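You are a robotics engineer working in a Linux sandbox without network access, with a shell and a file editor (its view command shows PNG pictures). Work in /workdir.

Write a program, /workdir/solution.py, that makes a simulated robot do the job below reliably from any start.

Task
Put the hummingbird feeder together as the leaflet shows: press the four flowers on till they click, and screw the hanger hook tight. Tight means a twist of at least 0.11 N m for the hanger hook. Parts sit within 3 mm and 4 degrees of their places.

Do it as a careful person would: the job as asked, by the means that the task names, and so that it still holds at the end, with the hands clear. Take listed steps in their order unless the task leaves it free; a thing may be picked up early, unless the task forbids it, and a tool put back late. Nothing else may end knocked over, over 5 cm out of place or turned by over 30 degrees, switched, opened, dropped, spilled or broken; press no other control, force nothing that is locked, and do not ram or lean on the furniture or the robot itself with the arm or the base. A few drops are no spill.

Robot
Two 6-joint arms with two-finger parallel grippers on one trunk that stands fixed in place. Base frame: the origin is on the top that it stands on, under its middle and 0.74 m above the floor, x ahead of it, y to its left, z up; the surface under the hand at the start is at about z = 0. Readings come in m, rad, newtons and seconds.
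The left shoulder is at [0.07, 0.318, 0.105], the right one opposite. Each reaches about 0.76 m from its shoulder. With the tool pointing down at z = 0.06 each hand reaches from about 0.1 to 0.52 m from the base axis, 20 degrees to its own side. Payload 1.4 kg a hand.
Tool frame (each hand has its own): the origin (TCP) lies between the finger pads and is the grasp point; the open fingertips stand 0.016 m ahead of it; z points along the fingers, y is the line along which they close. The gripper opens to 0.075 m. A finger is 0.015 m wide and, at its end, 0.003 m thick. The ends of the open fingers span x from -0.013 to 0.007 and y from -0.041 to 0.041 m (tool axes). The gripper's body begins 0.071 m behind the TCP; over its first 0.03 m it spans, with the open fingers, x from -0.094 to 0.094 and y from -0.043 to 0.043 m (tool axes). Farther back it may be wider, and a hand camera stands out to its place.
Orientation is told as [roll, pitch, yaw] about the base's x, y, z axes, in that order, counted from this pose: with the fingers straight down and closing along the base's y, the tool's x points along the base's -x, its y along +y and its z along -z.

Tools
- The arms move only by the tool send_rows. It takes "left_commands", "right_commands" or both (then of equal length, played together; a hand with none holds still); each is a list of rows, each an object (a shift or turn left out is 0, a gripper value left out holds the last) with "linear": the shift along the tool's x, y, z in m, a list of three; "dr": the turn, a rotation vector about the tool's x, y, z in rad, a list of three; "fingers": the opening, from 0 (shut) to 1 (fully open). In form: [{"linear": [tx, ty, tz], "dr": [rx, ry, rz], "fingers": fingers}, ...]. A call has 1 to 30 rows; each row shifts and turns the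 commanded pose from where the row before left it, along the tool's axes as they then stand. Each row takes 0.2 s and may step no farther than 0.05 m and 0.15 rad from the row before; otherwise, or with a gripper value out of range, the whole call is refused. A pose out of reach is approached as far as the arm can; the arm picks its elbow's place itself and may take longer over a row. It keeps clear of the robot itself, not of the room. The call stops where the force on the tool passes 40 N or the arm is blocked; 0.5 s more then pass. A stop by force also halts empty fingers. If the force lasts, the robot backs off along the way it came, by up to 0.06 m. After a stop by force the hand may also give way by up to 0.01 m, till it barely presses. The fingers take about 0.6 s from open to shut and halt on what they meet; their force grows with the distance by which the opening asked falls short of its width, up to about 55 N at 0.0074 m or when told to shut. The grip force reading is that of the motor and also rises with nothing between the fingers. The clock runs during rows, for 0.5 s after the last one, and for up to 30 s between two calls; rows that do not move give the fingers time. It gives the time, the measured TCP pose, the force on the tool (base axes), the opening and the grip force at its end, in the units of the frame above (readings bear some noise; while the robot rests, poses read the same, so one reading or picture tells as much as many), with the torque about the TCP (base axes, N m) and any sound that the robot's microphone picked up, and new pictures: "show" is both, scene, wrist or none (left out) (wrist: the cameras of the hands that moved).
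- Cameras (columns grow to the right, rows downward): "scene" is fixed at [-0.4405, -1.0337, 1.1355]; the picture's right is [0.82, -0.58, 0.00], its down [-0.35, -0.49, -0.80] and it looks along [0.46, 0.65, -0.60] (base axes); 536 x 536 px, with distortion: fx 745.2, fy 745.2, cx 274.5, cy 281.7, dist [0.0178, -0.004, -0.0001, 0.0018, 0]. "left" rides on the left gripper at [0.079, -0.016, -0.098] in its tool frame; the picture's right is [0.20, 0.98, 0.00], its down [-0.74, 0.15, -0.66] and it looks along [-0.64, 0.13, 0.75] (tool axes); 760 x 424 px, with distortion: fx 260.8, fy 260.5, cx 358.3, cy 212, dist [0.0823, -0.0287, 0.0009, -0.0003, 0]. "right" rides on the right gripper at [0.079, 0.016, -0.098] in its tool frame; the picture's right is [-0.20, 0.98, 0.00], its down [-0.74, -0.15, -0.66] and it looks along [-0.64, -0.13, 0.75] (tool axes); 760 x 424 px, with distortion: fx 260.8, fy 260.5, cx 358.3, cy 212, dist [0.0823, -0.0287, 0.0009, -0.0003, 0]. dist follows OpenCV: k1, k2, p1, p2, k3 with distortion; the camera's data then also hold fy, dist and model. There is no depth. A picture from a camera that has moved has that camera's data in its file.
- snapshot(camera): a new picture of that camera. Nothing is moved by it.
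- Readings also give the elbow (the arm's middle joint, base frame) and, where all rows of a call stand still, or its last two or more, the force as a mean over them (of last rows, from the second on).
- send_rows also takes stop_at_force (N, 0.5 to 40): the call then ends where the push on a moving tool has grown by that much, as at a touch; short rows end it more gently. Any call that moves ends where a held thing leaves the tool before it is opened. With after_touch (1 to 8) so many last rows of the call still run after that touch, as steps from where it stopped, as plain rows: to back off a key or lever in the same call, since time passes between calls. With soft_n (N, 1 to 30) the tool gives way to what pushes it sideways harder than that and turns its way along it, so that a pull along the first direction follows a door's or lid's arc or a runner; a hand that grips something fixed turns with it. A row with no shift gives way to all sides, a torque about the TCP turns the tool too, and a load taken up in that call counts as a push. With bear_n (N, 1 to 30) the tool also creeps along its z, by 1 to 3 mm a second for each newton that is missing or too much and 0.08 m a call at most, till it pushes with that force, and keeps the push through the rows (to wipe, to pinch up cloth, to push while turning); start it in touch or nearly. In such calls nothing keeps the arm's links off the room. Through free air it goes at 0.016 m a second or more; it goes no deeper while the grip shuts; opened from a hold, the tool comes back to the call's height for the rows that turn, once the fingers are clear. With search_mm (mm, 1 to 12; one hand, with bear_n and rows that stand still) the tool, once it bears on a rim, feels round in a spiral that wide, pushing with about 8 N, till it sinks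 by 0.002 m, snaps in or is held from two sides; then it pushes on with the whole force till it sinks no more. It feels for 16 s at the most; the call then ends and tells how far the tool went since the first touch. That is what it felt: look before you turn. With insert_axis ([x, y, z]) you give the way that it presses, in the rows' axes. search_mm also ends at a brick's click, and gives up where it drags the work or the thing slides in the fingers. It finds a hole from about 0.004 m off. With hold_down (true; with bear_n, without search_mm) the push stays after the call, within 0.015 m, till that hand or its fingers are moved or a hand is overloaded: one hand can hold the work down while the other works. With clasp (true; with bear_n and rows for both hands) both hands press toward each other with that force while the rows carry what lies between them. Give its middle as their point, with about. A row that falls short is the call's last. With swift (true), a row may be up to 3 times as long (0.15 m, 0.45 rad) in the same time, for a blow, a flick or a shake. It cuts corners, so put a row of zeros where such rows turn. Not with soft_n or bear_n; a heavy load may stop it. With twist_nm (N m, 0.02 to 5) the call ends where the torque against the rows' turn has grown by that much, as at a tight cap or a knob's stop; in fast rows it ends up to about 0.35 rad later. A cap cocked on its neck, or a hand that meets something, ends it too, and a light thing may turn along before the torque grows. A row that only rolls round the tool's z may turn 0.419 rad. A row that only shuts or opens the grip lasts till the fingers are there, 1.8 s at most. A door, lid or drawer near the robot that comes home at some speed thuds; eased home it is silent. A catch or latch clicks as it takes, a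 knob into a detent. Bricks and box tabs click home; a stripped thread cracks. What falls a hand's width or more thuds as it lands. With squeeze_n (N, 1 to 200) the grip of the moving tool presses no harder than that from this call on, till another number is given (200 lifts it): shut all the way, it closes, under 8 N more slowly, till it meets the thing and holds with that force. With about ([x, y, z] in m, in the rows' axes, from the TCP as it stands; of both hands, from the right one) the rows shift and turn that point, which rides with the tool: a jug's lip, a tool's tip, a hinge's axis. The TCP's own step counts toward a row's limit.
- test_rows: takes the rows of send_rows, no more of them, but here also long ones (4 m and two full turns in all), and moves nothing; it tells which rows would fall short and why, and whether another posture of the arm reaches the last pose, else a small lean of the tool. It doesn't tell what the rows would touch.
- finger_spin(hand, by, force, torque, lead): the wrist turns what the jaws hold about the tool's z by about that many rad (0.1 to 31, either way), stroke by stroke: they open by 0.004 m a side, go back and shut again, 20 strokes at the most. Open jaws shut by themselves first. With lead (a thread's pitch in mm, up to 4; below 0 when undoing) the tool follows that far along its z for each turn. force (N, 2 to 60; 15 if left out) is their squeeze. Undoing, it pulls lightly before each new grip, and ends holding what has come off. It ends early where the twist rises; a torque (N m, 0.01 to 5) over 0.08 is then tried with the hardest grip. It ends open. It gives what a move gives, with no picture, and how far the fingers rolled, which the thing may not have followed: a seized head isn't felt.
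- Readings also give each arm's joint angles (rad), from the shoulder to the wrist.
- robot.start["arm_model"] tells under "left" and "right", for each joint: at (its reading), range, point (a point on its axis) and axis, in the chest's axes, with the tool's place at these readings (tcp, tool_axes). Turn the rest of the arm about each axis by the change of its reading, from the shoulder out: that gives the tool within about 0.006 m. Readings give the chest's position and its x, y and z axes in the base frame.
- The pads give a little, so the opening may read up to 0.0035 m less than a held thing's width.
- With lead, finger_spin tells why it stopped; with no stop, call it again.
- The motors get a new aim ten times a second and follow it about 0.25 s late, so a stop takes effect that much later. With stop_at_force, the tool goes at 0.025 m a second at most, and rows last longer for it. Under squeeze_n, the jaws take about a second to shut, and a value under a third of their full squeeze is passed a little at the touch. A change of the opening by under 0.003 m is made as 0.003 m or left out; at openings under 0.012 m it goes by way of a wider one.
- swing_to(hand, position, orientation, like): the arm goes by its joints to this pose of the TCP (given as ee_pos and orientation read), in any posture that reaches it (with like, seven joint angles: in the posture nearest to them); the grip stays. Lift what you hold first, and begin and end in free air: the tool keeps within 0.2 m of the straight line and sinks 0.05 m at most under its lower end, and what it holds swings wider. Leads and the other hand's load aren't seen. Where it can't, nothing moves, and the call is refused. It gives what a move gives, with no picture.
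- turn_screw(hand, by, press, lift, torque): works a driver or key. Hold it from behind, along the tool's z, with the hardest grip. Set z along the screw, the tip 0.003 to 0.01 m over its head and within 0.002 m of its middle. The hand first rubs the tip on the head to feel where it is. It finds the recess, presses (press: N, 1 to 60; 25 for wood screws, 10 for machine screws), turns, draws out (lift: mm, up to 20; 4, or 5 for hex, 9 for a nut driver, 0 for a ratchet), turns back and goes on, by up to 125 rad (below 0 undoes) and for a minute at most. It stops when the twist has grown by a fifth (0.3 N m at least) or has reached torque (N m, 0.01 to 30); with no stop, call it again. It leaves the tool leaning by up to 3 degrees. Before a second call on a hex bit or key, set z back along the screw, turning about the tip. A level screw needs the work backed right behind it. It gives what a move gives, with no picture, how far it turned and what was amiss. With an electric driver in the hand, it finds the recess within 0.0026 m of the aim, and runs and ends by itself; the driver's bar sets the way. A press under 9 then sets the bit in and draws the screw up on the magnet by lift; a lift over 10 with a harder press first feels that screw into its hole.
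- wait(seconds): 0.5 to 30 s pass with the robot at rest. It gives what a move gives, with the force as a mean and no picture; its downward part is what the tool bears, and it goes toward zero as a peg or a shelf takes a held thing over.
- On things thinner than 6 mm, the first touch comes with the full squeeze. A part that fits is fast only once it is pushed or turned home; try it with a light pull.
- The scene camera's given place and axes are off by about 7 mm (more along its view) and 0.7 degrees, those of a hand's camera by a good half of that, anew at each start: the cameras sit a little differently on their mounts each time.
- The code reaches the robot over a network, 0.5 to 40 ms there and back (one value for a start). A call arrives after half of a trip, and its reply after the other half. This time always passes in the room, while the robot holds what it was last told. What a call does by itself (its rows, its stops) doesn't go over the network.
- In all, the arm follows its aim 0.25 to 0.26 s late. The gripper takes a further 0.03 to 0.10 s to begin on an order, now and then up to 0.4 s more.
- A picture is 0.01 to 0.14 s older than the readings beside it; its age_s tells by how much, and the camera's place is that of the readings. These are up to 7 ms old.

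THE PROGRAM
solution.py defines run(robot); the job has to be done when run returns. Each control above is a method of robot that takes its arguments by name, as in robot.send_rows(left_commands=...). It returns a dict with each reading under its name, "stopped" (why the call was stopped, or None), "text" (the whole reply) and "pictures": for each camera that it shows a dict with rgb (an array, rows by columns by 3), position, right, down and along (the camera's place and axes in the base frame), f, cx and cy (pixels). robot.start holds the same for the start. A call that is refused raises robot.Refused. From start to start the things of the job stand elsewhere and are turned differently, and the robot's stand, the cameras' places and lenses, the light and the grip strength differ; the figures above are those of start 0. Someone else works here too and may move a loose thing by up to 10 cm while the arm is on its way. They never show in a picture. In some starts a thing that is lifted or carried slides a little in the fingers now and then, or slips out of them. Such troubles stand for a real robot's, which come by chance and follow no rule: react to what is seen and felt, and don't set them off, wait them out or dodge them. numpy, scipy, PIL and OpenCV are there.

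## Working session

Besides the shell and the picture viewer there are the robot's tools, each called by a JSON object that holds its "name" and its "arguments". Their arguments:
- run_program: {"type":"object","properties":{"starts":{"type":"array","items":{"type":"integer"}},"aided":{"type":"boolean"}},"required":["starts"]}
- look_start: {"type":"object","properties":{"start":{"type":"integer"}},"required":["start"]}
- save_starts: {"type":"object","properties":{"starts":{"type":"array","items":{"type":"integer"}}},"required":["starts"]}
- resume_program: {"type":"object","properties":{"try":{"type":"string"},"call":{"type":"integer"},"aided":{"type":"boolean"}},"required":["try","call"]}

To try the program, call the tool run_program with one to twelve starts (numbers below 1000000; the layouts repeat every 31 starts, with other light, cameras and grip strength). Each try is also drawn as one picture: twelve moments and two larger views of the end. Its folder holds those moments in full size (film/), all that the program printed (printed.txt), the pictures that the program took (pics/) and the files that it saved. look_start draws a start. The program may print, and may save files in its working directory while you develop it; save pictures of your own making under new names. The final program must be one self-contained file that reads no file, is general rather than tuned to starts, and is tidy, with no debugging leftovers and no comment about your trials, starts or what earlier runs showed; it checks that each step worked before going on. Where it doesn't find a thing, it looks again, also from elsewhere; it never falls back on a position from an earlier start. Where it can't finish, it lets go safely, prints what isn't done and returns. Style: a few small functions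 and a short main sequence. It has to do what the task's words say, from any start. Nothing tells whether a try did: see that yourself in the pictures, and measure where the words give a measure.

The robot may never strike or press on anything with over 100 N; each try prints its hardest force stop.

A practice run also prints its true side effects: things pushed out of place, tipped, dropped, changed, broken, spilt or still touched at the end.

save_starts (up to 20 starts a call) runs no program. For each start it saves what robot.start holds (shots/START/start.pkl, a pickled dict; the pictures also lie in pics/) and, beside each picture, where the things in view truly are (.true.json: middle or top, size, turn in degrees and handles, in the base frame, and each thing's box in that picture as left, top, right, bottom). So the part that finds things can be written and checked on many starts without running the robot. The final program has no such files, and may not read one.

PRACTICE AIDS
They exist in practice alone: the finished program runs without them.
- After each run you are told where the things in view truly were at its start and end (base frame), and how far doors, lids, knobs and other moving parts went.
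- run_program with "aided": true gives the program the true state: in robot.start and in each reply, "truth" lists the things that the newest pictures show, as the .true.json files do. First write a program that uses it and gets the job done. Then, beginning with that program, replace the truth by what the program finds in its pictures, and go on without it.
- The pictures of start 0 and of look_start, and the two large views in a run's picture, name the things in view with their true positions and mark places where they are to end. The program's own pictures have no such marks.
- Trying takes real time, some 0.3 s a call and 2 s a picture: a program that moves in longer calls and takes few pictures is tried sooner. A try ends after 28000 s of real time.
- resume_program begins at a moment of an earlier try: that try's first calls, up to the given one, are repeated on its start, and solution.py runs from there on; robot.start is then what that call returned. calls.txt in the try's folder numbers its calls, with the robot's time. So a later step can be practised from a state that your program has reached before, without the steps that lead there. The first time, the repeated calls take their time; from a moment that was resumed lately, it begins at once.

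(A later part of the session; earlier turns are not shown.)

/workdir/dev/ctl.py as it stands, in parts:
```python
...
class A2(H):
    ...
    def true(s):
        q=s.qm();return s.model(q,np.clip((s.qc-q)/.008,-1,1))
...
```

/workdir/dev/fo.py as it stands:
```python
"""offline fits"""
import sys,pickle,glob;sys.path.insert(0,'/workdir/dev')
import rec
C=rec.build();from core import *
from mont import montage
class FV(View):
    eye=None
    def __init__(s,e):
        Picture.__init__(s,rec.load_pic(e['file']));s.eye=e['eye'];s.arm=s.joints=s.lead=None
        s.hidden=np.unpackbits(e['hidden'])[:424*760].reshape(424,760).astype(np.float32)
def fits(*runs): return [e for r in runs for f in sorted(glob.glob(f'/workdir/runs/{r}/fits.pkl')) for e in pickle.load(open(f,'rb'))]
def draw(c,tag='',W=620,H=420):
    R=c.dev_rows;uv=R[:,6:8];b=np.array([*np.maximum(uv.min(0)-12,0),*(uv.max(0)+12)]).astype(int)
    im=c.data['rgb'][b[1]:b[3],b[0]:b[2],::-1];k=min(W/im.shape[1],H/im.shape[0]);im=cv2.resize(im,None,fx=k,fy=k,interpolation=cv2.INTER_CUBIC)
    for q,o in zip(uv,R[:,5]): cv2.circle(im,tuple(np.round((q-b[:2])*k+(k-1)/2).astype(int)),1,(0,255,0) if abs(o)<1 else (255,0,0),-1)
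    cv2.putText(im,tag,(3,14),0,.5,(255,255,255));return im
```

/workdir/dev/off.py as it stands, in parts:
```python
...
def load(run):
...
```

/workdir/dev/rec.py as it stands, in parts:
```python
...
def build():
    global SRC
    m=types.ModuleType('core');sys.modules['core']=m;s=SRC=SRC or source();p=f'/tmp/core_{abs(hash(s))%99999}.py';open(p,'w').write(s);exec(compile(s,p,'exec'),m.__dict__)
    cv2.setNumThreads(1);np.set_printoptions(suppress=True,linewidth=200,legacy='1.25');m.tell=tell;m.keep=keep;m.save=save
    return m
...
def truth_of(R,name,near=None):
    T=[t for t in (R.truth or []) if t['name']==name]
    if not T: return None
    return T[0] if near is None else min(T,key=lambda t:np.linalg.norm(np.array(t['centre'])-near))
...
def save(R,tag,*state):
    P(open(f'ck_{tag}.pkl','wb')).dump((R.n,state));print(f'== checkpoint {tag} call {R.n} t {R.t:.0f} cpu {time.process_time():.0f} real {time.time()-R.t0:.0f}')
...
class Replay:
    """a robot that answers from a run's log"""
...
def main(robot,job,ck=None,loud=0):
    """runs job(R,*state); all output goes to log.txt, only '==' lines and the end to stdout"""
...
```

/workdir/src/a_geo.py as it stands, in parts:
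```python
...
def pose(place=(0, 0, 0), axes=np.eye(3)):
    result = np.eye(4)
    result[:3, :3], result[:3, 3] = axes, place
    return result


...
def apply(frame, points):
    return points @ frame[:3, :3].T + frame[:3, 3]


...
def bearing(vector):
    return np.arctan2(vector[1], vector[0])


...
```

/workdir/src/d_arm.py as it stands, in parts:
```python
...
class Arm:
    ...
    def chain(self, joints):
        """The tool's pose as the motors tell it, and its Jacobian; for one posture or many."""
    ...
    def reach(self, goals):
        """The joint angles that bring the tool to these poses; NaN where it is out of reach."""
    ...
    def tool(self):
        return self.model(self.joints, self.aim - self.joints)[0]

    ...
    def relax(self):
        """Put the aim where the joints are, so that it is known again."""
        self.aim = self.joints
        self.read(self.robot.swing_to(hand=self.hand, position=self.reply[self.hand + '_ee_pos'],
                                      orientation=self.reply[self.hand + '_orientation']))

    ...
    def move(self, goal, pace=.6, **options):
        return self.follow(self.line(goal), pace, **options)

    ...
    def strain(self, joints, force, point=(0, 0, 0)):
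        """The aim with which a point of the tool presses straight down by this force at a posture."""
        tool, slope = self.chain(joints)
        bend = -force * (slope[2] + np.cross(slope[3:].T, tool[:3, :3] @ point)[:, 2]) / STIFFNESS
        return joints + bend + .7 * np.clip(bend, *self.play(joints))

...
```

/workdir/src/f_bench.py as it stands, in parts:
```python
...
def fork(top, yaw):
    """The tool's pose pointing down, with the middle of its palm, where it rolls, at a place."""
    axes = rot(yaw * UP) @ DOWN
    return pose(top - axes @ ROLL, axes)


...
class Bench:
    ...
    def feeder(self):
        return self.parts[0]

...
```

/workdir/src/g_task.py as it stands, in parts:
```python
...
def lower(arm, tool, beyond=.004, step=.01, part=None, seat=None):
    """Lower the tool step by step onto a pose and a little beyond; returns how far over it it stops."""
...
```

```bash
cd /workdir; cat runs/022_start29/log.txt | cut -c1-170; grep -v '^left_\|^right_\|^chest' runs/022_start29/printed.txt | tail -5
```

```text
miss [-0.3 -0.8  6.9]
  grip 0.013 [-4.9, -1.2, -4.7] (([0.255, -0.178], 157.0, 0, 0.094), ([0.255, -0.178], 61.0, 0))
stroke 0 0.0019 [-4.5, -0.8, -4.0] (([0.255, -0.178], 157.0, 0, 0.094), ([0.255, -0.178], 61.0, 0))
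  q 1.49 lag 26 w 1.9 0.12 [-4.3, -1.0, -4.6] (([0.255, -0.178], 133.0, 0, 0.094), ([0.255, -0.178], 60.0, 0)) []
  q 1.85 lag 19 w 1.9 0.08 [-3.1, -1.8, -3.3] (([0.255, -0.178], 112.0, 0, 0.094), ([0.255, -0.178], 60.0, 0)) []
   spot feeder 0.85 0.85 [ 1.2 -1.1 -0.2]
(([0.255, -0.178], 112.0, 0, 0.094), ([0.255, -0.178], 60.0, 0))
== checkpoint s0 call 250 t 359 cpu 1 real 26
miss [-0.8 -0.1  4.7]
  grip 0.0132 [4.8, 2.9, 3.8] (([0.255, -0.178], 112.0, 0, 0.094), ([0.255, -0.178], 60.0, 0))
stroke 1 0.0024 [5.1, 2.2, 3.8] (([0.254, -0.178], 116.0, 0, 0.094), ([0.254, -0.178], 61.0, 0))
  q -0.97 lag 14 w 1.9 0.06 [3.0, 1.0, 1.0] (([0.254, -0.179], 86.0, 0, 0.094), ([0.254, -0.179], 60.0, 0)) []
  q -0.37 lag 25 w 2.2 0.1 [4.5, 1.4, 2.2] (([0.254, -0.179], 62.0, 0, 0.094), ([0.254, -0.179], 59.0, 0)) []
  q 0.23 lag 21 w 2.2 0.15 [4.0, 2.0, 2.3] (([0.256, -0.18], 27.0, 0, 0.094), ([0.256, -0.18], 58.0, 0)) []
  q 0.83 lag 16 w 2.2 0.11 [4.0, 1.5, 2.1] (([0.256, -0.182], -7.0, 0, 0.093), ([0.256, -0.181], 56.0, 0)) []
  q 1.43 lag 21 w 2.2 0.17 [4.3, 2.6, 3.2] (([0.256, -0.184], -42.0, 0, 0.093), ([0.256, -0.183], 55.0, 0)) []
  q 1.85 lag 15 w 2.2 0.15 [2.5, 1.8, 0.8] (([0.255, -0.186], -66.0, 0, 0.093), ([0.255, -0.186], 52.0, 0)) []
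   spot feeder 0.83 0.83 [-0.9 -6.8 -0. ]
(([0.255, -0.186], -66.0, 0, 0.093), ([0.255, -0.186], 52.0, 0))
== checkpoint s1 call 265 t 386 cpu 1 real 71
miss [ 0.2 -0.2  6.1]
  grip 0.0125 [0.8, 2.6, -2.7] (([0.255, -0.186], -66.0, 0, 0.093), ([0.255, -0.186], 52.0, 0))
stroke 2 0.0012 [0.0, 1.4, -2.9] (([0.255, -0.186], -66.0, 0, 0.093), ([0.255, -0.186], 52.0, 0))
  q -1.00 lag 17 w 1.4 0.08 [1.4, 0.3, -2.8] (([0.255, -0.187], -87.0, 0, 0.093), ([0.255, -0.187], 51.0, 0)) []
  q -0.40 lag 19 w 1.4 0.09 [1.3, 1.9, -2.6] (([0.255, -0.187], -121.0, 0, 0.093), ([0.255, -0.187], 51.0, 0)) []
  q 0.20 lag 17 w 1.4 0.07 [0.1, 1.2, -3.7] (([0.254, -0.187], -156.0, 0, 0.093), ([0.254, -0.187], 51.0, 0)) []
  q 0.80 lag 20 w 1.4 0.06 [-0.1, 1.3, -3.7] (([0.254, -0.187], 170.0, 0, 0.093), ([0.254, -0.187], 51.0, 0)) []
  q 1.40 lag 12 w 1.4 0.07 [0.6, 0.6, -3.2] (([0.255, -0.187], 135.0, 0, 0.093), ([0.254, -0.187], 51.0, 0)) []
  q 1.85 lag 16 w 1.4 0.09 [-1.2, 1.3, -3.9] (([0.255, -0.187], 109.0, 0, 0.093), ([0.255, -0.187], 51.0, 0)) []
   spot feeder 0.84 0.84 [ 0.  -2.3  0.1]
(([0.255, -0.187], 109.0, 0, 0.093), ([0.255, -0.187], 51.0, 0))
== checkpoint s2 call 281 t 415 cpu 1 real 115
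miss [-0.7 -1.4  6.4]
  grip 0.0134 [0.0, 0.0, 3.3] (([0.255, -0.187], 109.0, 0, 0.093), ([0.255, -0.187], 51.0, 0))
stroke 3 0.0029 [-1.1, -1.5, 1.7] (([0.254, -0.187], 110.0, 0, 0.093), ([0.254, -0.187], 51.0, 0))
  q -0.98 lag 13 w 1.9 0.05 [-0.9, -1.1, 1.6] (([0.255, -0.187], 85.0, 0, 0.093), ([0.255, -0.187], 51.0, 0)) []
  q -0.38 lag 17 w 2.2 0.13 [0.8, -0.3, 3.0] (([0.255, -0.187], 60.0, 0, 0.093), ([0.255, -0.187], 51.0, 0)) []
  q 0.22 lag 16 w 2.2 0.14 [-0.4, 0.6, 1.8] (([0.255, -0.187], 25.0, 0, 0.093), ([0.255, -0.187], 51.0, 0)) []
  q 0.82 lag 18 w 2.2 0.14 [1.5, 0.7, 2.8] (([0.256, -0.188], -9.0, 0, 0.092), ([0.256, -0.188], 50.0, 0)) []
  q 1.42 lag 16 w 2.2 0.13 [0.0, -0.8, 0.5] (([0.256, -0.188], -43.0, 0, 0.092), ([0.256, -0.188], 50.0, 0)) []
  q 1.85 lag 20 w 2.2 0.15 [0.1, -0.9, 2.3] (([0.256, -0.188], -68.0, 0, 0.092), ([0.256, -0.188], 50.0, 0)) []
   spot feeder 0.84 0.84 [ 1.6 -0.   0.2]
(([0.256, -0.188], -68.0, 0, 0.092), ([0.256, -0.188], 50.0, 0))
== checkpoint s3 call 296 t 443 cpu 1 real 159
miss [1.  0.6 5.3]
  grip 0.0127 [-4.1, -2.2, -4.9] (([0.256, -0.188], -68.0, 0, 0.092), ([0.256, -0.188], 50.0, 0))
stroke 4 0.0014 [-1.1, -1.4, -1.9] (([0.256, -0.188], -67.0, 0, 0.092), ([0.256, -0.188], 50.0, 0))
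  q -0.98 lag 17 w 1.7 0.08 [-2.4, -0.9, -3.4] (([0.256, -0.188], -89.0, 0, 0.092), ([0.256, -0.188], 50.0, 0)) []
  q -0.38 lag 11 w 1.7 0.08 [-3.6, -1.2, -3.0] (([0.256, -0.188], -123.0, 0, 0.092), ([0.256, -0.188], 50.0, 0)) []
  q 0.22 lag 12 w 1.7 0.06 [-2.5, -1.6, -3.2] (([0.256, -0.188], -158.0, 0, 0.092), ([0.256, -0.188], 50.0, 0)) []
  q 0.82 lag 11 w 1.7 0.04 [-1.8, -1.6, -3.7] (([0.256, -0.188], 168.0, 0, 0.092), ([0.256, -0.188], 50.0, 0)) []
  q 1.42 lag 11 w 1.7 0.08 [-2.4, -0.9, -3.3] (([0.256, -0.188], 133.0, 0, 0.092), ([0.256, -0.188], 50.0, 0)) []
  q 1.85 lag 9 w 1.7 0.06 [-0.9, -0.3, -2.7] (([0.256, -0.188], 109.0, 0, 0.092), ([0.256, -0.188], 50.0, 0)) []
   spot feeder 0.85 0.85 [-0.5 -0.7 -0.1]
(([0.256, -0.188], 109.0, 0, 0.092), ([0.256, -0.188], 50.0, 0))
== checkpoint s4 call 312 t 471 cpu 2 real 213
miss [0.2 0.2 5.3]
  grip 0.0132 [3.7, 0.8, 1.9] (([0.256, -0.188], 109.0, 0, 0.092), ([0.256, -0.188], 50.0, 0))
stroke 5 0.0026 [3.8, 0.8, 2.8] (([0.256, -0.188], 109.0, 0, 0.092), ([0.256, -0.188], 50.0, 0))
  q -0.96 lag 9 w 1.9 0.07 [2.7, 0.9, 1.0] (([0.256, -0.188], 86.0, 0, 0.092), ([0.256, -0.188], 50.0, 0)) []
  q -0.36 lag 16 w 2.2 0.11 [2.0, 2.1, 1.8] (([0.257, -0.188], 57.0, 0, 0.092), ([0.256, -0.188], 49.0, 0)) []
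  q 0.24 lag 8 w 2.2 0.12 [5.2, 1.0, 2.4] (([0.257, -0.189], 22.0, 0, 0.092), ([0.257, -0.189], 49.0, 0)) []
  q 0.84 lag 9 w 2.2 0.11 [3.8, 1.7, 2.6] (([0.257, -0.189], -12.0, 0, 0.091), ([0.257, -0.189], 49.0, 0)) []
  q 1.44 lag 11 w 2.2 0.1 [3.7, 1.1, 2.1] (([0.257, -0.189], -46.0, 0, 0.091), ([0.257, -0.189], 49.0, 0)) []
  q 1.85 lag 9 w 2.2 0.1 [4.3, 1.8, 4.2] (([0.257, -0.189], -70.0, 0, 0.091), ([0.257, -0.189], 49.0, 0)) []
   spot feeder 0.83 0.83 [0.7 0.1 0.1]
(([0.257, -0.189], -70.0, 0, 0.091), ([0.257, -0.189], 49.0, 0))
== checkpoint s5 call 327 t 498 cpu 2 real 265
miss [0.3 0.2 6.7]
  grip 0.0134 [-2.9, 0.8, -3.0] (([0.257, -0.189], -70.0, 0, 0.091), ([0.257, -0.189], 49.0, 0))
stroke 6 0.0029 [-4.5, -1.9, -4.2] (([0.257, -0.189], -70.0, 0, 0.091), ([0.257, -0.189], 49.0, 0))
  q -0.96 lag 4 w 1.9 0.02 [-3.8, -1.0, -3.9] (([0.257, -0.189], -95.0, 0, 0.091), ([0.257, -0.189], 48.0, 0)) []
  q -0.36 lag 13 w 2.2 0.08 [-2.2, 0.7, -3.0] (([0.256, -0.189], -124.0, 0, 0.091), ([0.256, -0.189], 47.0, 0)) []
  q 0.24 lag 10 w 2.2 0.08 [-2.8, -0.8, -1.9] (([0.255, -0.189], -158.0, 0, 0.091), ([0.255, -0.189], 47.0, 0)) []
  q 0.84 lag 10 w 2.2 0.07 [-1.7, -0.8, -1.7] (([0.255, -0.188], 167.0, 0, 0.091), ([0.255, -0.188], 46.0, 0)) []
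  q 1.44 lag 8 w 2.2 0.05 [-3.8, -2.1, -2.4] (([0.255, -0.188], 133.0, 0, 0.091), ([0.255, -0.188], 46.0, 0)) []
  q 1.85 lag 3 w 2.2 0.05 [-2.4, -0.4, -1.3] (([0.255, -0.188], 109.0, 0, 0.091), ([0.255, -0.188], 46.0, 0)) []
   spot feeder 0.86 0.86 [-2.   0.9  0.2]
(([0.255, -0.188], 109.0, 0, 0.091), ([0.255, -0.188], 46.0, 0))
== checkpoint s6 call 342 t 525 cpu 2 real 324
miss [ 0.4 -1.   5.5]
  grip 0.0132 [4.3, 0.9, 2.8] (([0.255, -0.188], 109.0, 0, 0.091), ([0.255, -0.188], 46.0, 0))
stroke 7 0.0026 [4.9, 1.6, 2.6] (([0.255, -0.188], 109.0, 0, 0.091), ([0.255, -0.188], 46.0, 0))
  q -0.93 lag -4 w 2.2 0.04 [5.3, 1.5, 4.5] (([0.255, -0.189], 86.0, 0, 0.091), ([0.255, -0.189], 45.0, 0)) []
  q -0.33 lag 1 w 2.2 0.04 [4.1, 1.2, 3.0] (([0.255, -0.189], 55.0, 0, 0.091), ([0.255, -0.189], 45.0, 0)) []
  q 0.27 lag 5 w 2.2 0.03 [4.5, 0.8, 3.7] (([0.255, -0.188], 21.0, 0, 0.091), ([0.255, -0.188], 45.0, 0)) []
  q 0.87 lag 6 w 2.2 0.07 [3.1, 0.0, 2.9] (([0.255, -0.188], -15.0, 0, 0.091), ([0.255, -0.188], 45.0, 0)) []
  q 1.47 lag 3 w 2.2 0.0 [2.9, 1.3, 2.6] (([0.255, -0.187], -49.0, 0, 0.09), ([0.255, -0.187], 44.0, 0)) []
  q 1.85 lag 2 w 2.2 0.1 [4.6, 1.1, 1.5] (([0.255, -0.187], -71.0, 0, 0.09), ([0.255, -0.187], 43.0, 0)) []
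   spot feeder 0.86 0.86 [ 0.1  1.5 -0. ]
(([0.255, -0.187], -71.0, 0, 0.09), ([0.255, -0.187], 43.0, 0))
== checkpoint s7 call 357 t 552 cpu 2 real 381
miss [-0.   0.5  5.7]
  grip 0.0127 [-4.6, -2.8, -4.7] (([0.255, -0.187], -71.0, 0, 0.09), ([0.255, -0.187], 43.0, 0))
stroke 8 0.0014 [-3.1, -0.9, -3.6] (([0.255, -0.187], -69.0, 0, 0.09), ([0.255, -0.187], 43.0, 0))
  q -0.96 lag -1 w 1.7 0.07 [-1.3, -1.1, -2.8] (([0.255, -0.188], -91.0, 0, 0.09), ([0.255, -0.188], 42.0, 0)) []
  q -0.36 lag -0 w 1.7 0.06 [-2.2, -2.5, -3.2] (([0.254, -0.188], -125.0, 0, 0.09), ([0.254, -0.188], 42.0, 0)) []
  q 0.24 lag -0 w 1.7 0.06 [-3.5, -1.7, -4.6] (([0.253, -0.187], -160.0, 0, 0.09), ([0.253, -0.187], 41.0, 0)) []
  q 0.84 lag 4 w 1.9 0.11 [-2.9, -1.8, -4.8] (([0.253, -0.187], 167.0, 0, 0.09), ([0.253, -0.187], 39.0, 0)) []
  q 1.44 lag 2 w 1.9 0.13 [-2.5, -2.1, -3.9] (([0.252, -0.186], 133.0, 0, 0.09), ([0.252, -0.186], 8.0, 0)) []
  q 1.85 lag 4 w 1.9 0.12 [-3.0, -2.1, -2.3] (([0.252, -0.186], 109.0, 0, 0.09), ([0.252, -0.186], -15.0, 0)) []
   spot feeder 0.65 0.65 [-3.5  1.4 -0.2]
(([0.252, -0.186], 109.0, 0, 0.09), ([0.252, -0.186], -15.0, 0))
== checkpoint s8 call 372 t 579 cpu 3 real 424
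s0@250 s1@265 s2@281 s3@296 s4@312 s5@327 s6@342 s7@357 s8@372
(([0.252, -0.186], 109.0, 0, 0.09), ([0.252, -0.186], -15.0, 0))
== checkpoint s8 call 372 t 579 cpu 3 real 424
```

```bash
cd /workdir; cat > solution.py <<'E'
import sys; sys.path.insert(0,'/workdir/dev')
import rec
C=rec.build();from core import *
rec.LIMIT[0]=150
def tr(R): 
    h=rec.truth_of(R,'hanger hook');d=rec.truth_of(R,'nectar dish');c=rec.truth_of(R,'feeder cover');m=rec.truth_of(R,'ant moat')
    return 'rel %.0f dish %s %.0f t%.0f z %.0f'%((h['yaw']-d['yaw'])%360,d['centre'][:2],d['yaw'],d['tilt'],h['foot_top_z'][0]*1e3)
def safe(f,*a,**k):
    try: return f(*a,**k)
    except Trouble as e: print('   !!',e);return ''
def tau(arm): return arm.chain(arm.joints)[1].T@np.r_[arm.reply[arm.hand+'_contact_force'],arm.reply[arm.hand+'_moment']]
def job(R,B,arm):
    top=apply(B.feeder.pose,.207*UP);yaw=bearing(arm.tool[:,1])-np.pi/2
    arm.relax()
    arm.move(fork(top+.011*UP,yaw),.3);print('miss',(1e3*(apply(arm.tool,ROLL)-top)).round(1))
    safe(arm.grip,.013);safe(arm.grip,.002)
    print('touch',lower(arm,fork(top,yaw),.008,.004),arm.opening,tr(R))
    rec.save(R,'touch',B,arm)
    q=arm.joints
    for F in (6,12,18,24):
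        safe(arm.send,np.linspace(arm.aim,np.r_[arm.strain(q,F,ROLL)[:5],arm.aim[5]],4)[1:],rest=2)
        print('F',F,arm.reply[arm.hand+'_contact_force'],tau(arm).round(2),(1e3*(apply(arm.tool,ROLL)-top)).round(1),arm.opening,tr(R))
        for k in range(8):
            t=safe(arm.send,[arm.aim+.08*np.eye(6)[5]],rest=3)
            print('  q %.3f lag %.0f w %.1f tau %.2f'%(arm.joints[5],1e3*(arm.aim-arm.joints)[5],arm.opening*1e3,tau(arm)[5]),arm.reply[arm.hand+'_grasp_force'],arm.reply[arm.hand+'_contact_force'],tr(R),[l for l in t.split('\n') if 'heard' in l or 'sound' in l])
def run(robot):
    rec.main(robot,job,'/workdir/runs/022_start29/ck_s8.pkl')
E
```

```text
(no output)
```

{"name": "resume_program", "arguments": {"try": "022_start29", "call": 372, "aided": true}}

```text
start 29: the program ran to its end; ended at 642 s after 48 calls; force stops 0; side effects: none; picture: runs/023_start29/film.png
truly, at the start (base frame, m): nectar dish middle [0.307, -0.22, 0.048], turned 62.0 degrees; perch ring middle [0.308, 0.002, 0.006], turned -87.0 degrees; feeder cover middle [0.411, -0.469, 0.015], turned 3.0 degrees; ant moat middle [0.065, -0.089, 0.013], turned -171.0 degrees; feeder flower middle [0.148, -0.248, 0.008], turned -89.0 degrees; feeder flower middle [0.174, -0.451, 0.008], turned 106.0 degrees; feeder flower middle [0.103, -0.536, 0.008], turned 165.0 degrees; feeder flower middle [0.294, -0.484, 0.008], turned 34.0 degrees; hanger hook middle [0.367, 0.19, 0.011], turned -42.0 degrees; yellow plant label middle [0.391, 0.35, 0.03], turned -90.0 degrees; pink plant label middle [0.389, 0.39, 0.03], turned -90.0 degrees; purple pot middle [0.302, 0.362, 0.037], turned -90.0 degrees; hook block middle [0.416, 0.186, 0.01], turned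 -102.0 degrees; purple plant label middle [0.389, 0.43, 0.03], turned -90.0 degrees; label stand middle [0.39, 0.41, 0.011], turned -90.0 degrees; blue plant label middle [0.389, 0.47, 0.03], turned -90.0 degrees
truly, at the end (base frame, m): nectar dish middle [0.24, -0.183, 0.048], turned -99.0 degrees; perch ring middle [0.24, -0.183, 0.024], turned 149.0 degrees; feeder cover middle [0.24, -0.182, 0.049], turned -124.0 degrees; ant moat middle [0.24, -0.182, 0.077], turned -101.0 degrees; feeder flower middle [0.148, -0.248, 0.008], turned -89.0 degrees; feeder flower middle [0.174, -0.451, 0.008], turned 106.0 degrees; feeder flower middle [0.103, -0.536, 0.008], turned 165.0 degrees; feeder flower middle [0.296, -0.492, 0.008], turned 13.0 degrees; hanger hook middle [0.24, -0.183, 0.149], turned -25.0 degrees; blue pot middle [0.215, 0.362, 0.037], turned -90.0 degrees; purple pot middle [0.302, 0.362, 0.037], turned -90.0 degrees; pink pot middle [0.215, 0.45, 0.037], turned -90.0 degrees; yellow pot middle [0.302, 0.45, 0.037], turned -90.0 degrees; yellow plant label middle [0.391, 0.35, 0.03], turned -90.0 degrees; pink plant label middle [0.389, 0.39, 0.03], turned -90.0 degrees; purple plant label middle [0.389, 0.43, 0.03], turned -90.0 degrees
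touch@381
  q 0.839 lag 19 w 2.4 tau -0.10 1.2 [-0.1, -1.4, 0.4] rel 75 dish [0.24, -0.183] -84 t0 z 90 []
  q 0.932 lag 7 w 1.9 tau -0.10 0.0 [0.5, -1.4, 0.1] rel 74 dish [0.24, -0.183] -99 t0 z 90 []
```

```bash
cd /workdir; cat runs/023_start29/log.txt | cut -c1-170
```

```text
miss [ 1.3 -0.8  9.6]
  [377 584s] down 6 e[ 0.1  0.  -0.8] 0.3d f[5 3 5] w2.9 
  [378 585s] down 3 e[ 0.9  0.4 -0.9] 0.2d f[4 2 4] w2.9 
  [379 586s] down -1 e[1.3 0.4 0.6] 0.6d f[6 2 5] w2.9 
  [380 587s] down -4 e[1.7 0.5 3.9] 1.1d f[5 1 5] w2.9 
  [381 588s] down -8 e[2.2 1.4 7.5] 2.2d f[4 1 9] w3.1 
touch -0.000534778272729762 0.0031 rel 124 dish [0.252, -0.186] -15 t0 z 90
== checkpoint touch call 381 t 588 cpu 0 real 10
F 6 [-0.6, -0.7, 7.2] [-0.04 -1.4  -1.59  0.24 -0.02 -0.02] [ 0.3  0.1 -0.8] 0.0034 rel 124 dish [0.252, -0.186] -15 t0 z 90
  q -1.456 lag 19 w 3.1 tau -0.04 2.3 [-1.0, -2.3, 7.3] rel 124 dish [0.252, -0.186] -15 t0 z 90 []
  q -1.371 lag 14 w 3.1 tau -0.05 2.4 [-0.6, -1.0, 7.5] rel 124 dish [0.252, -0.186] -15 t0 z 90 []
  q -1.304 lag 26 w 3.1 tau -0.02 2.0 [-0.8, -1.0, 7.1] rel 124 dish [0.252, -0.186] -15 t0 z 90 []
  q -1.219 lag 22 w 3.1 tau -0.03 1.9 [-1.4, -2.2, 6.9] rel 125 dish [0.252, -0.186] -16 t0 z 90 []
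  q -1.135 lag 18 w 2.9 tau -0.10 0.0 [-2.1, 0.1, 6.8] rel 109 dish [0.252, -0.186] -16 t0 z 90 []
  q -1.067 lag 30 w 3.1 tau -0.04 0.4 [-1.9, 0.3, 8.0] rel 109 dish [0.252, -0.186] -16 t0 z 90 []
  q -0.987 lag 30 w 3.4 tau -0.10 0.7 [-0.5, -1.1, 7.4] rel 109 dish [0.252, -0.186] -16 t0 z 90 []
  q -0.902 lag 25 w 3.4 tau -0.06 1.5 [-0.9, -1.2, 8.7] rel 109 dish [0.252, -0.186] -16 t0 z 90 []
F 12 [-0.2, -0.5, 13.3] [-0.01 -2.66 -3.31  0.05  0.08 -0.07] [ 1.4 -1.5 -0.7] 0.0034 rel 109 dish [0.252, -0.186] -16 t0 z 90
  q -0.817 lag 19 w 2.9 tau -0.17 0.2 [0.7, 0.0, 14.3] rel 96 dish [0.251, -0.187] -18 t0 z 90 []
  q -0.747 lag 30 w 2.9 tau -0.19 0.4 [0.2, -0.1, 14.3] rel 96 dish [0.251, -0.187] -18 t0 z 90 []
  q -0.670 lag 33 w 3.1 tau -0.24 0.9 [0.5, -0.6, 15.0] rel 96 dish [0.251, -0.187] -18 t0 z 90 []
  q -0.582 lag 25 w 1.9 tau -0.15 0.1 [-0.9, 0.4, 14.0] rel 90 dish [0.247, -0.187] -23 t0 z 90 []
  q -0.508 lag 31 w 1.9 tau -0.19 0.1 [-0.4, 0.9, 14.4] rel 90 dish [0.247, -0.187] -23 t0 z 90 []
  q -0.445 lag 47 w 2.6 tau -0.34 4.1 [-0.2, 0.3, 16.1] rel 90 dish [0.246, -0.187] -24 t0 z 90 []
  q -0.381 lag 63 w 3.8 tau -0.48 9.7 [1.2, 0.9, 15.0] rel 90 dish [0.247, -0.187] -24 t0 z 90 []
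[]
   !! the right arm was stopped: stopped in row 4 (right hand): the held thing left the tool; the commanded pose is now the measured one
  q -0.269 lag 0 w 1.9 tau -0.01 0.0 [0.4, 0.0, 1.6] rel 83 dish [0.245, -0.188] -32 t0 z 90 []
F 18 [1.3, -0.2, 20.6] [-0.1  -3.94 -5.36 -0.2   0.15 -0.1 ] [-3.6 -3.6 -1.8] 0.0019 rel 83 dish [0.245, -0.188] -32 t0 z 90
  q -0.221 lag 32 w 1.9 tau -0.32 0.1 [1.4, -0.2, 20.3] rel 83 dish [0.245, -0.188] -32 t0 z 90 []
  q -0.157 lag 48 w 2.9 tau -0.42 4.5 [1.9, -0.1, 21.0] rel 82 dish [0.245, -0.188] -32 t0 z 90 []
  q -0.095 lag 66 w 3.8 tau -0.60 11.2 [0.9, -0.6, 20.3] rel 82 dish [0.245, -0.188] -32 t0 z 90 []
[]
   !! the right arm was stopped: stopped in row 4 (right hand): the held thing left the tool; the commanded pose is now the measured one
  q 0.017 lag -0 w 2.6 tau 0.02 0.0 [-0.6, 1.0, 1.7] rel 81 dish [0.242, -0.187] -45 t0 z 90 []
  q 0.083 lag 14 w 2.9 tau -0.12 0.7 [1.8, -0.6, 0.5] rel 81 dish [0.242, -0.187] -45 t0 z 90 []
  q 0.157 lag 20 w 1.9 tau -0.12 0.0 [0.9, 0.2, 1.2] rel 81 dish [0.242, -0.186] -65 t0 z 90 []
  q 0.239 lag 18 w 1.9 tau -0.08 0.0 [-1.4, -0.9, -0.1] rel 81 dish [0.242, -0.186] -65 t0 z 90 []
  q 0.311 lag 26 w 2.2 tau -0.04 0.5 [1.0, 0.1, 2.1] rel 81 dish [0.242, -0.186] -65 t0 z 90 []
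F 24 [-0.2, 0.9, 24.0] [ 0.24 -4.64 -6.04  0.   -0.18 -0.05] [-5.5 -5.8 -5. ] 0.0019 rel 81 dish [0.242, -0.186] -65 t0 z 90
  q 0.381 lag 36 w 1.9 tau -0.24 0.1 [-0.3, 0.4, 23.9] rel 81 dish [0.242, -0.186] -65 t0 z 90 []
  q 0.444 lag 54 w 2.6 tau -0.35 3.4 [0.3, 1.1, 24.3] rel 81 dish [0.242, -0.186] -65 t0 z 90 []
  q 0.505 lag 72 w 3.8 tau -0.53 10.2 [1.3, 0.9, 25.1] rel 80 dish [0.242, -0.186] -65 t0 z 90 []
[]
   !! the right arm was stopped: stopped in row 4 (right hand): the held thing left the tool; the commanded pose is now the measured one
  q 0.619 lag -1 w 2.4 tau -0.04 0.1 [-0.5, -0.1, 1.7] rel 74 dish [0.24, -0.185] -72 t0 z 90 []
  q 0.686 lag 12 w 2.4 tau -0.06 0.0 [-0.4, 0.0, 0.8] rel 75 dish [0.24, -0.184] -83 t0 z 90 []
  q 0.766 lag 12 w 2.4 tau -0.05 0.0 [0.7, 0.1, 0.7] rel 75 dish [0.24, -0.184] -83 t0 z 90 []
  q 0.839 lag 19 w 2.4 tau -0.10 1.2 [-0.1, -1.4, 0.4] rel 75 dish [0.24, -0.183] -84 t0 z 90 []
  q 0.932 lag 7 w 1.9 tau -0.10 0.0 [0.5, -1.4, 0.1] rel 74 dish [0.24, -0.183] -99 t0 z 90 []
```

```bash
cd /workdir; cat dev/p5.py; cat dev/p4.py | head -40; ls shots | head -50; grep -h "slip\|left the tool" -r runs/*/log.txt runs/*/printed.txt | cut -c1-200 | sort | uniq -c; cat > /tmp/t.py <<'E'
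import sys;sys.path.insert(0,'/workdir/dev')
import rec
C=rec.build();from core import *
R=rec.Replay('/workdir/runs/014_start29')
for h in('left','right'):
    a=Arm(R,h)
    print(h,a.chain(a.joints)[1][3:,5].round(2),a.limits.T.round(2))
    for z in(.207,.218):
      for lean in (0,2,4,6,8):
        rs=np.arange(.1,.5,.005);T=[]
        for r in rs:
            axes=DOWN@rot((0,-rad(lean),0));T.append(pose(a.base+[r,0,z]-axes@ROLL,axes))
        ok=np.isfinite(a.reach(np.array(T))[:,0]);print(z,lean,rs[ok].min().round(3),rs[ok].max().round(3))
E
python /tmp/t.py
```

```text
from fo import *
import time
for s in (1,22,29):
    R=rec.Rec(rec.Replay(f'/workdir/runs/014_start{s}'));B,=rec.restore(R,f'/workdir/runs/014_start{s}/ck_p2.pkl');h=B.part(HOOK)
    for st in (True,False):
        t=time.time();p=B.plan_shift(h,st);print(s,st,p.cost,p.arm and (p.arm.hand,np.degrees(p.pitch),(p.release@inv(p.grasp)@h.pose)[:3,2:].T.round(2).tolist()),round(time.time()-t,1))
from fo import *
R=rec.Rec(rec.Replay('/workdir/runs/014_start1'));B,=rec.restore(R,'/workdir/runs/014_start1/ck_p2.pkl')
arm=B.arms[0];hook=B.part(HOOK);H=B.heights(hook)
def lay(r,az,rel):
    c=arm.base+r*heading(az);d=heading(az+rel);return pose(c-.046*d+.012*UP,np.c_[np.cross(UP,d),UP,d])
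for pitch in (-35,35):
    print(pitch)
    for r in (.2,.3,.4,.5,.55,.6,.65):
        s=''
        for rel in range(0,195,15):
            p=Part(HOOK,lay(r,0,rad(rel)),[]);g=grasps(p,rad(pitch))
            for t in g:
                t=t[0];held=inv(t)@p.pose
                if held[2,2]<0: c=B.effort(arm,t[None],HOVER,.024,0*H)[0];s+='%4.1f '%c if np.isfinite(c) else '  .  '
        print(r,s)
    p=Part(HOOK,lay(.3,0,rad(90)),[]);held=[inv(t[0])@p.pose for t in grasps(p,rad(pitch))];held=[h for h in held if h[2,2]<0][0]
    for r in (.2,.25,.3,.35,.4,.45,.5):
        T=pose(arm.base+r*heading(0))@SPINS@inv(held);c=B.effort(arm,T,.1,.024,0*H)
        o=np.argsort(wrap(np.arctan2(T[:,1,2],T[:,0,2])));print('place',r,' '.join('%d:%.1f'%(np.degrees(bearing(T[k,:,2])),c[k]) for k in o if np.isfinite(c[k])))
print('max r for a tool height and lean')
for z in (.14,.165,.2,.22,.25):
    print(z,[(l,max([0]+[round(r,2) for r in np.arange(.15,.7,.01) if np.isfinite(arm.reach(pose(arm.base+r*heading(0)+z*UP,DOWN@rot((0,-rad(l),0))))).all()])) for l in (0,10,20,30)])
0
1
10
11
12
13
14
15
16
17
18
19
2
20
21
22
23
24
25
26
27
28
29
3
30
31
32
33
34
35
36
37
38
39
4
5
6
7
8
9
      1     raise Trouble(f'the {part.shape.name} slipped')
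      3    !! the right arm was stopped: stopped in row 4 (right hand): the held thing left the tool; the commanded pose is now the measured one
      1 core.Trouble: the feeder flower slipped
      1 core.Trouble: the left arm was stopped: stopped in row 12 (left hand): the held thing left the tool; the commanded pose is now the measured one
      2 core.Trouble: the right arm was stopped: stopped in row 2 (right hand): the held thing left the tool; the commanded pose is now the measured one
left [0.   0.02 1.  ] [[-2.58 -1.54  0.03 -1.54  0.03 -2.06]
 [ 3.02  2.06  3.05  1.54  3.11  2.06]]
0.207 0 0.155 0.385
0.207 2 0.14 0.405
0.207 4 0.13 0.425
0.207 6 0.125 0.44
0.207 8 0.115 0.455
0.218 0 0.18 0.36
0.218 2 0.16 0.385
0.218 4 0.15 0.405
0.218 6 0.14 0.425
0.218 8 0.13 0.44
right [-0.01  0.01 -1.  ] [[-2.58 -1.54  0.03 -1.54  0.03 -2.06]
 [ 3.02  2.06  3.05  1.54  3.11  2.06]]
0.207 0 0.155 0.385
0.207 2 0.14 0.405
0.207 4 0.13 0.425
0.207 6 0.125 0.44
0.207 8 0.115 0.455
0.218 0 0.18 0.36
0.218 2 0.16 0.385
0.218 4 0.15 0.405
0.218 6 0.14 0.425
0.218 8 0.13 0.44
```

View /workdir/dev/lay.png

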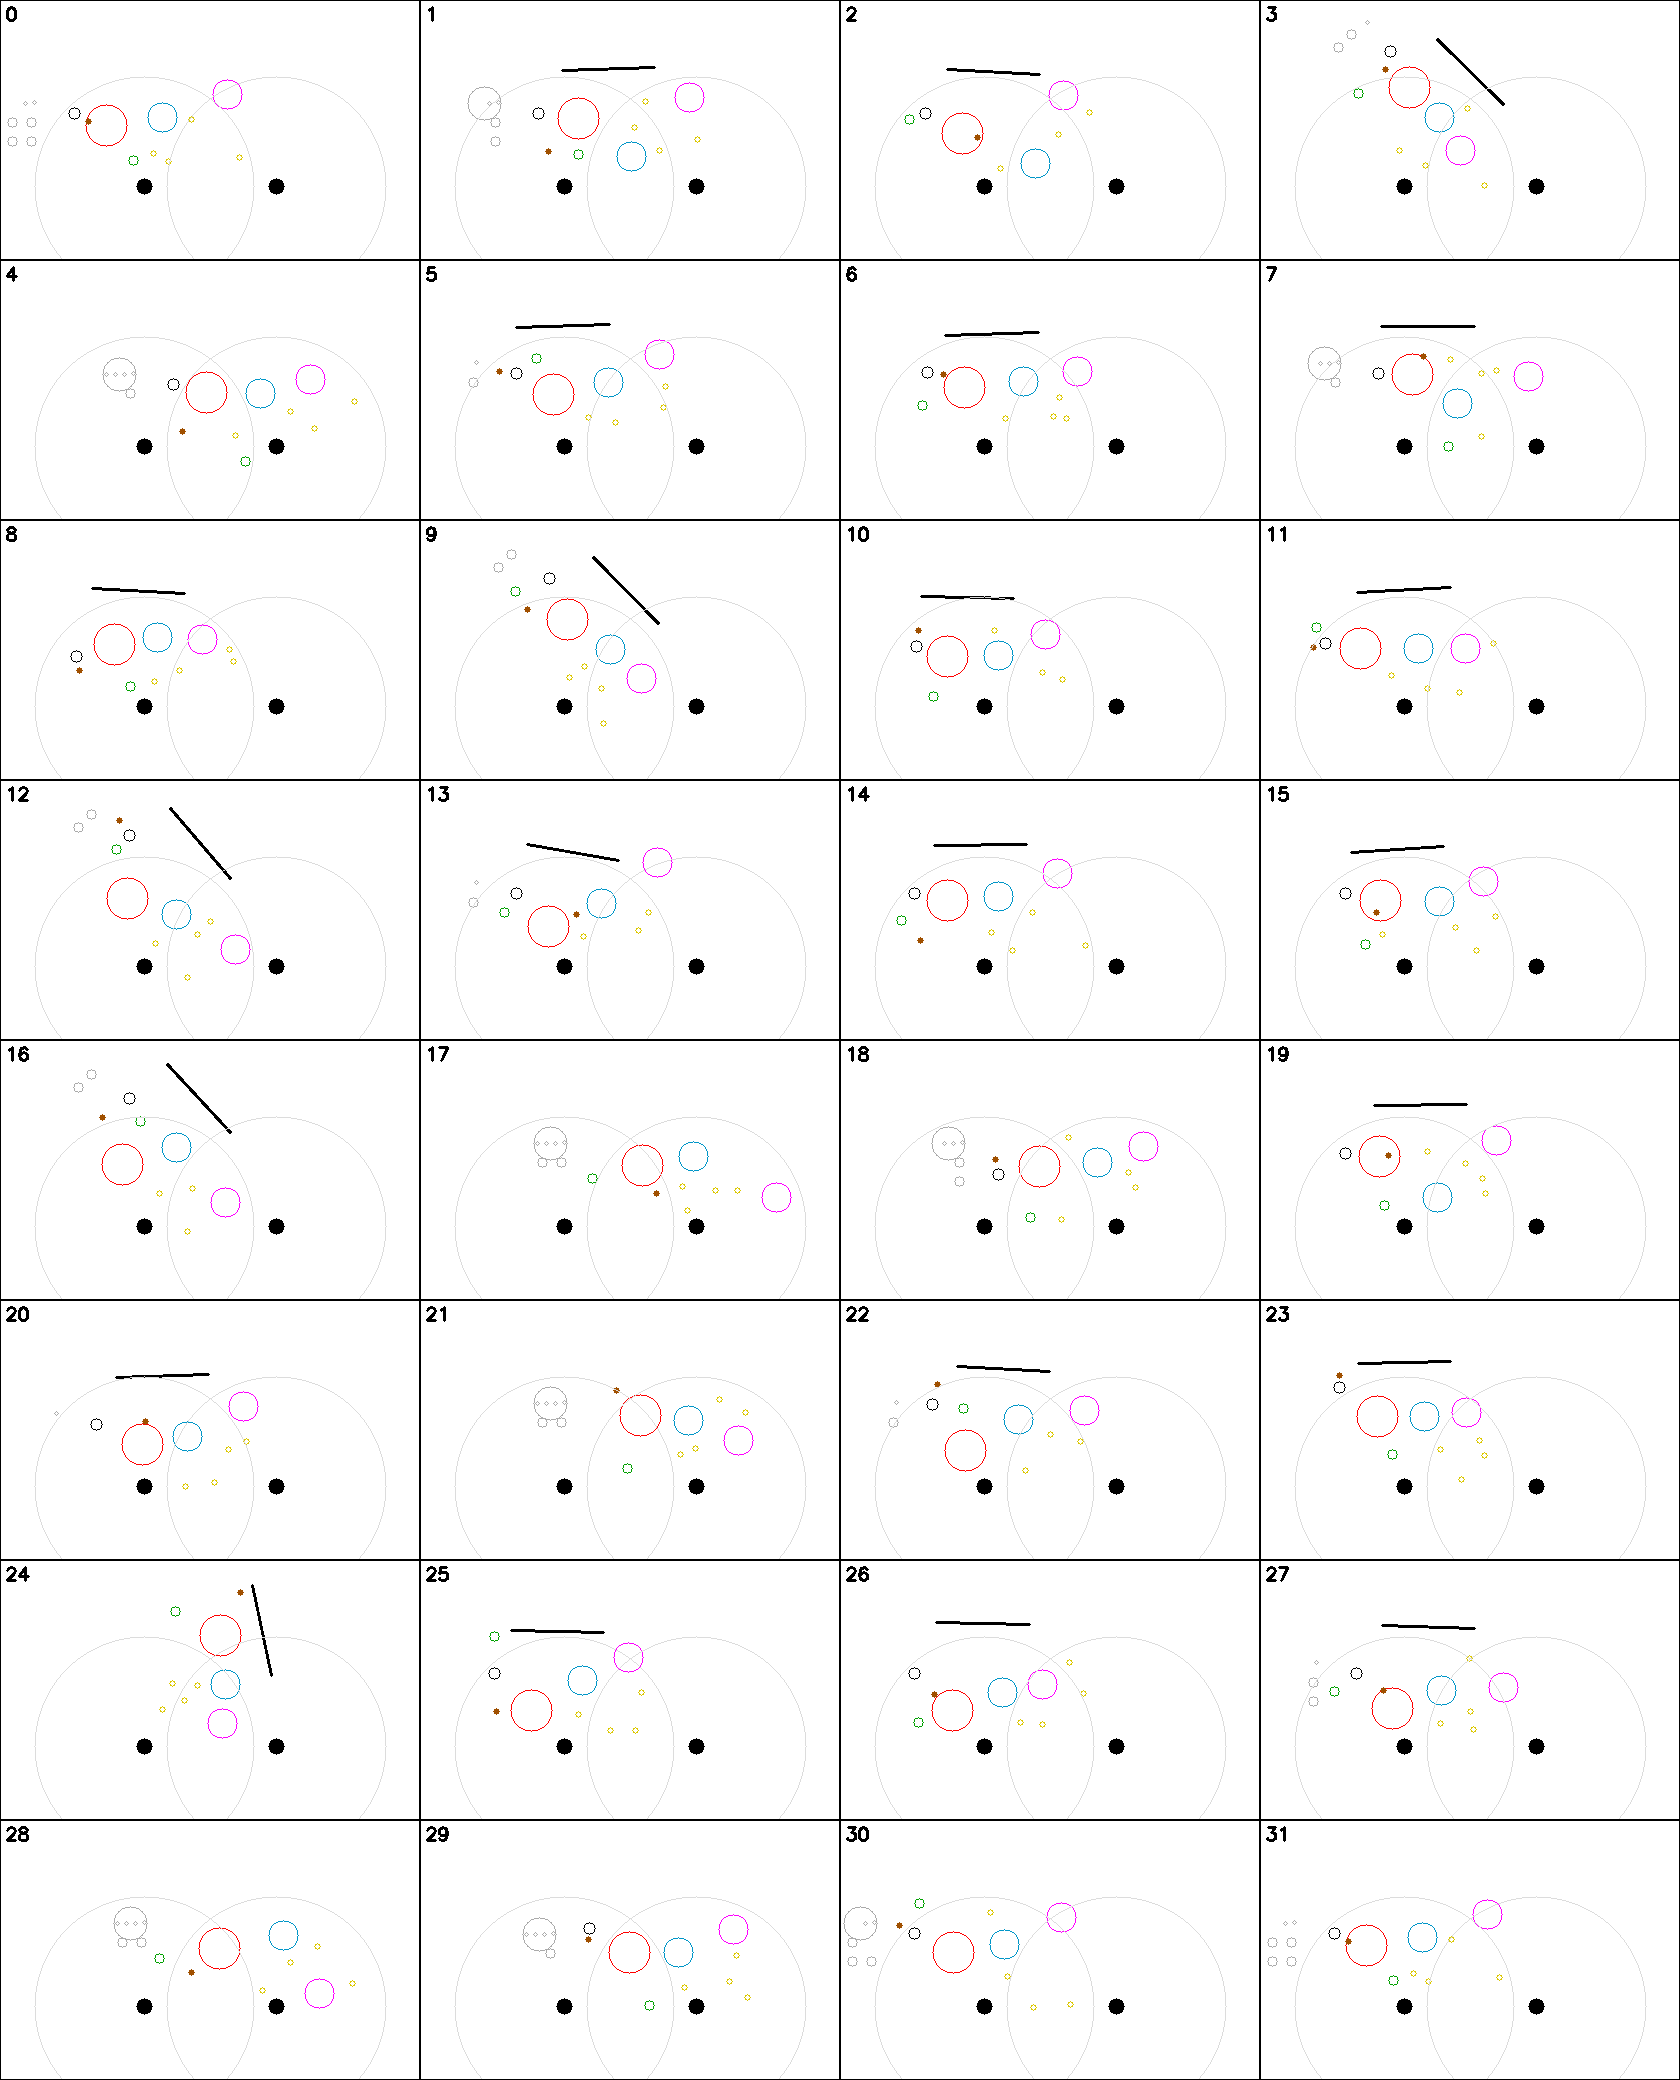

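```bash
cd /workdir; cat dev/lay.py; ls shots/0 shots/0/pics; python - <<'E'
import json,glob
print(json.dumps(json.load(open(glob.glob('/workdir/shots/0/pics/*scene*.true.json')[0])))[:1800])
E
```

```text
import json,glob,pickle,numpy as np
import cv2
def things(s):
    out={}
    for c in ['scene','left','right']:
        for t in json.load(open(f'shots/{s}/pics/000_{c}.true.json'))['things']:
            out[(t['name'],tuple(t['centre']))]=t
    return list(out.values())
if __name__=='__main__':
    ims=[]
    for s in range(32):
        T=things(s)
        print('---',s)
        im=np.full((260,420,3),255,np.uint8)
        P=lambda c:(int(210-c[1]*220),int(200-c[0]*220))
        for t in T:
            n=t['name']
            if any(k in n for k in['nectar','perch','cover','moat','hook','leaflet']): print('  ',n,t['centre'],t['size'],t['yaw'],t['tilt'],t['foot_top_z'],{k:v for k,v in t.items() if k not in['name','centre','size','yaw','tilt','foot_top_z','box']})
            col={'nectar dish':(200,150,0),'perch ring':(0,0,255),'feeder cover':(255,0,255),'ant moat':(0,160,0),'feeder flower':(0,200,220),'hanger hook':(0,80,160),'hook block':(0,0,0)}.get(n,(170,170,170))
            if n=='hanger hook':
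                cv2.circle(im,P(t['centre']),3,col,-1)
            elif 'leaflet' in n:
                a=np.radians(t['yaw']);u=np.array([np.cos(a),np.sin(a)])*t['size'][0]/2;c=np.array(t['centre'][:2])
                cv2.line(im,P(c-u),P(c+u),(0,0,0),2)
            else: cv2.circle(im,P(t['centre']),int(t['size'][0]*110),col,1)
        for y in(.3,-.3): cv2.circle(im,P((.06,y)),8,(0,0,0),-1); cv2.circle(im,P((.06,y)),int(.5*220),(220,220,220),1)
        cv2.putText(im,str(s),(5,20),0,.6,(0,0,0),2);cv2.rectangle(im,(0,0),(419,259),(0,0,0))
        ims.append(im)
    from mont import montage
    cv2.imwrite('dev/lay.png',montage(ims,4))
shots/0:
pics
start.pkl

shots/0/pics:
000_left.json
000_left.png
000_left.true.json
000_right.json
000_right.png
000_right.true.json
000_scene.json
000_scene.png
000_scene.true.json
{"time_s": 0.0, "things": [{"name": "nectar dish", "centre": [0.377, 0.218, 0.048], "size": [0.145, 0.145, 0.096], "yaw": 145.0, "tilt": 0, "foot_top_z": [0.0, 0.096], "box": [218, 251, 277, 298]}, {"name": "perch ring", "centre": [0.338, 0.47, 0.006], "size": [0.196, 0.196, 0.011], "yaw": -88.0, "tilt": 0, "foot_top_z": [0.0, 0.011], "box": [148, 220, 221, 264]}, {"name": "feeder cover", "centre": [0.48, -0.08, 0.015], "size": [0.144, 0.144, 0.029], "yaw": 178.0, "tilt": 0, "foot_top_z": [0.0, 0.029], "box": [335, 309, 383, 352]}, {"name": "ant moat", "centre": [0.181, 0.349, 0.013], "size": [0.051, 0.051, 0.026], "yaw": 2.0, "tilt": 0, "foot_top_z": [0.0, 0.026], "box": [143, 272, 165, 291]}, {"name": "feeder flower", "centre": [0.213, 0.255, 0.008], "size": [0.03, 0.03, 0.016], "yaw": -163.0, "tilt": 0, "foot_top_z": [0.0, 0.016], "box": [178, 291, 191, 302]}, {"name": "feeder flower", "centre": [0.177, 0.188, 0.008], "size": [0.03, 0.03, 0.016], "yaw": -66.0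, "tilt": 0, "foot_top_z": [0.0, 0.016], "box": [178, 310, 191, 322]}, {"name": "feeder flower", "centre": [0.193, -0.134, 0.008], "size": [0.03, 0.03, 0.016], "yaw": -8.0, "tilt": 0, "foot_top_z": [0.0, 0.016], "box": [262, 386, 272, 398]}, {"name": "feeder flower", "centre": [0.368, 0.082, 0.008], "size": [0.03, 0.03, 0.016], "yaw": -72.0, "tilt": 0, "foot_top_z": [0.0, 0.016], "box": [270, 304, 283, 315]}, {"name": "hanger hook", "centre": [0.359, 0.55, 0.019], "size": [0.031, 0.025, 0.117], "yaw": 76.0, "tilt": 96, "foot_top_z": [0.0, 0.037], "box": [154, 217, 196, 228]}, {"name": "blue pot", "centre": [0.265, 0.812, 0.037], "size": [0.052, 0.052, 0.074], "yaw": -90.0, "tilt": 0, "foot_top_z": [0.0, 0.074]}, {"name": "hook block", "centre": [0.395, 0.615, 0.01], "size": [0.056, 0.056, 0.02], "yaw": -90.0, "ti
```

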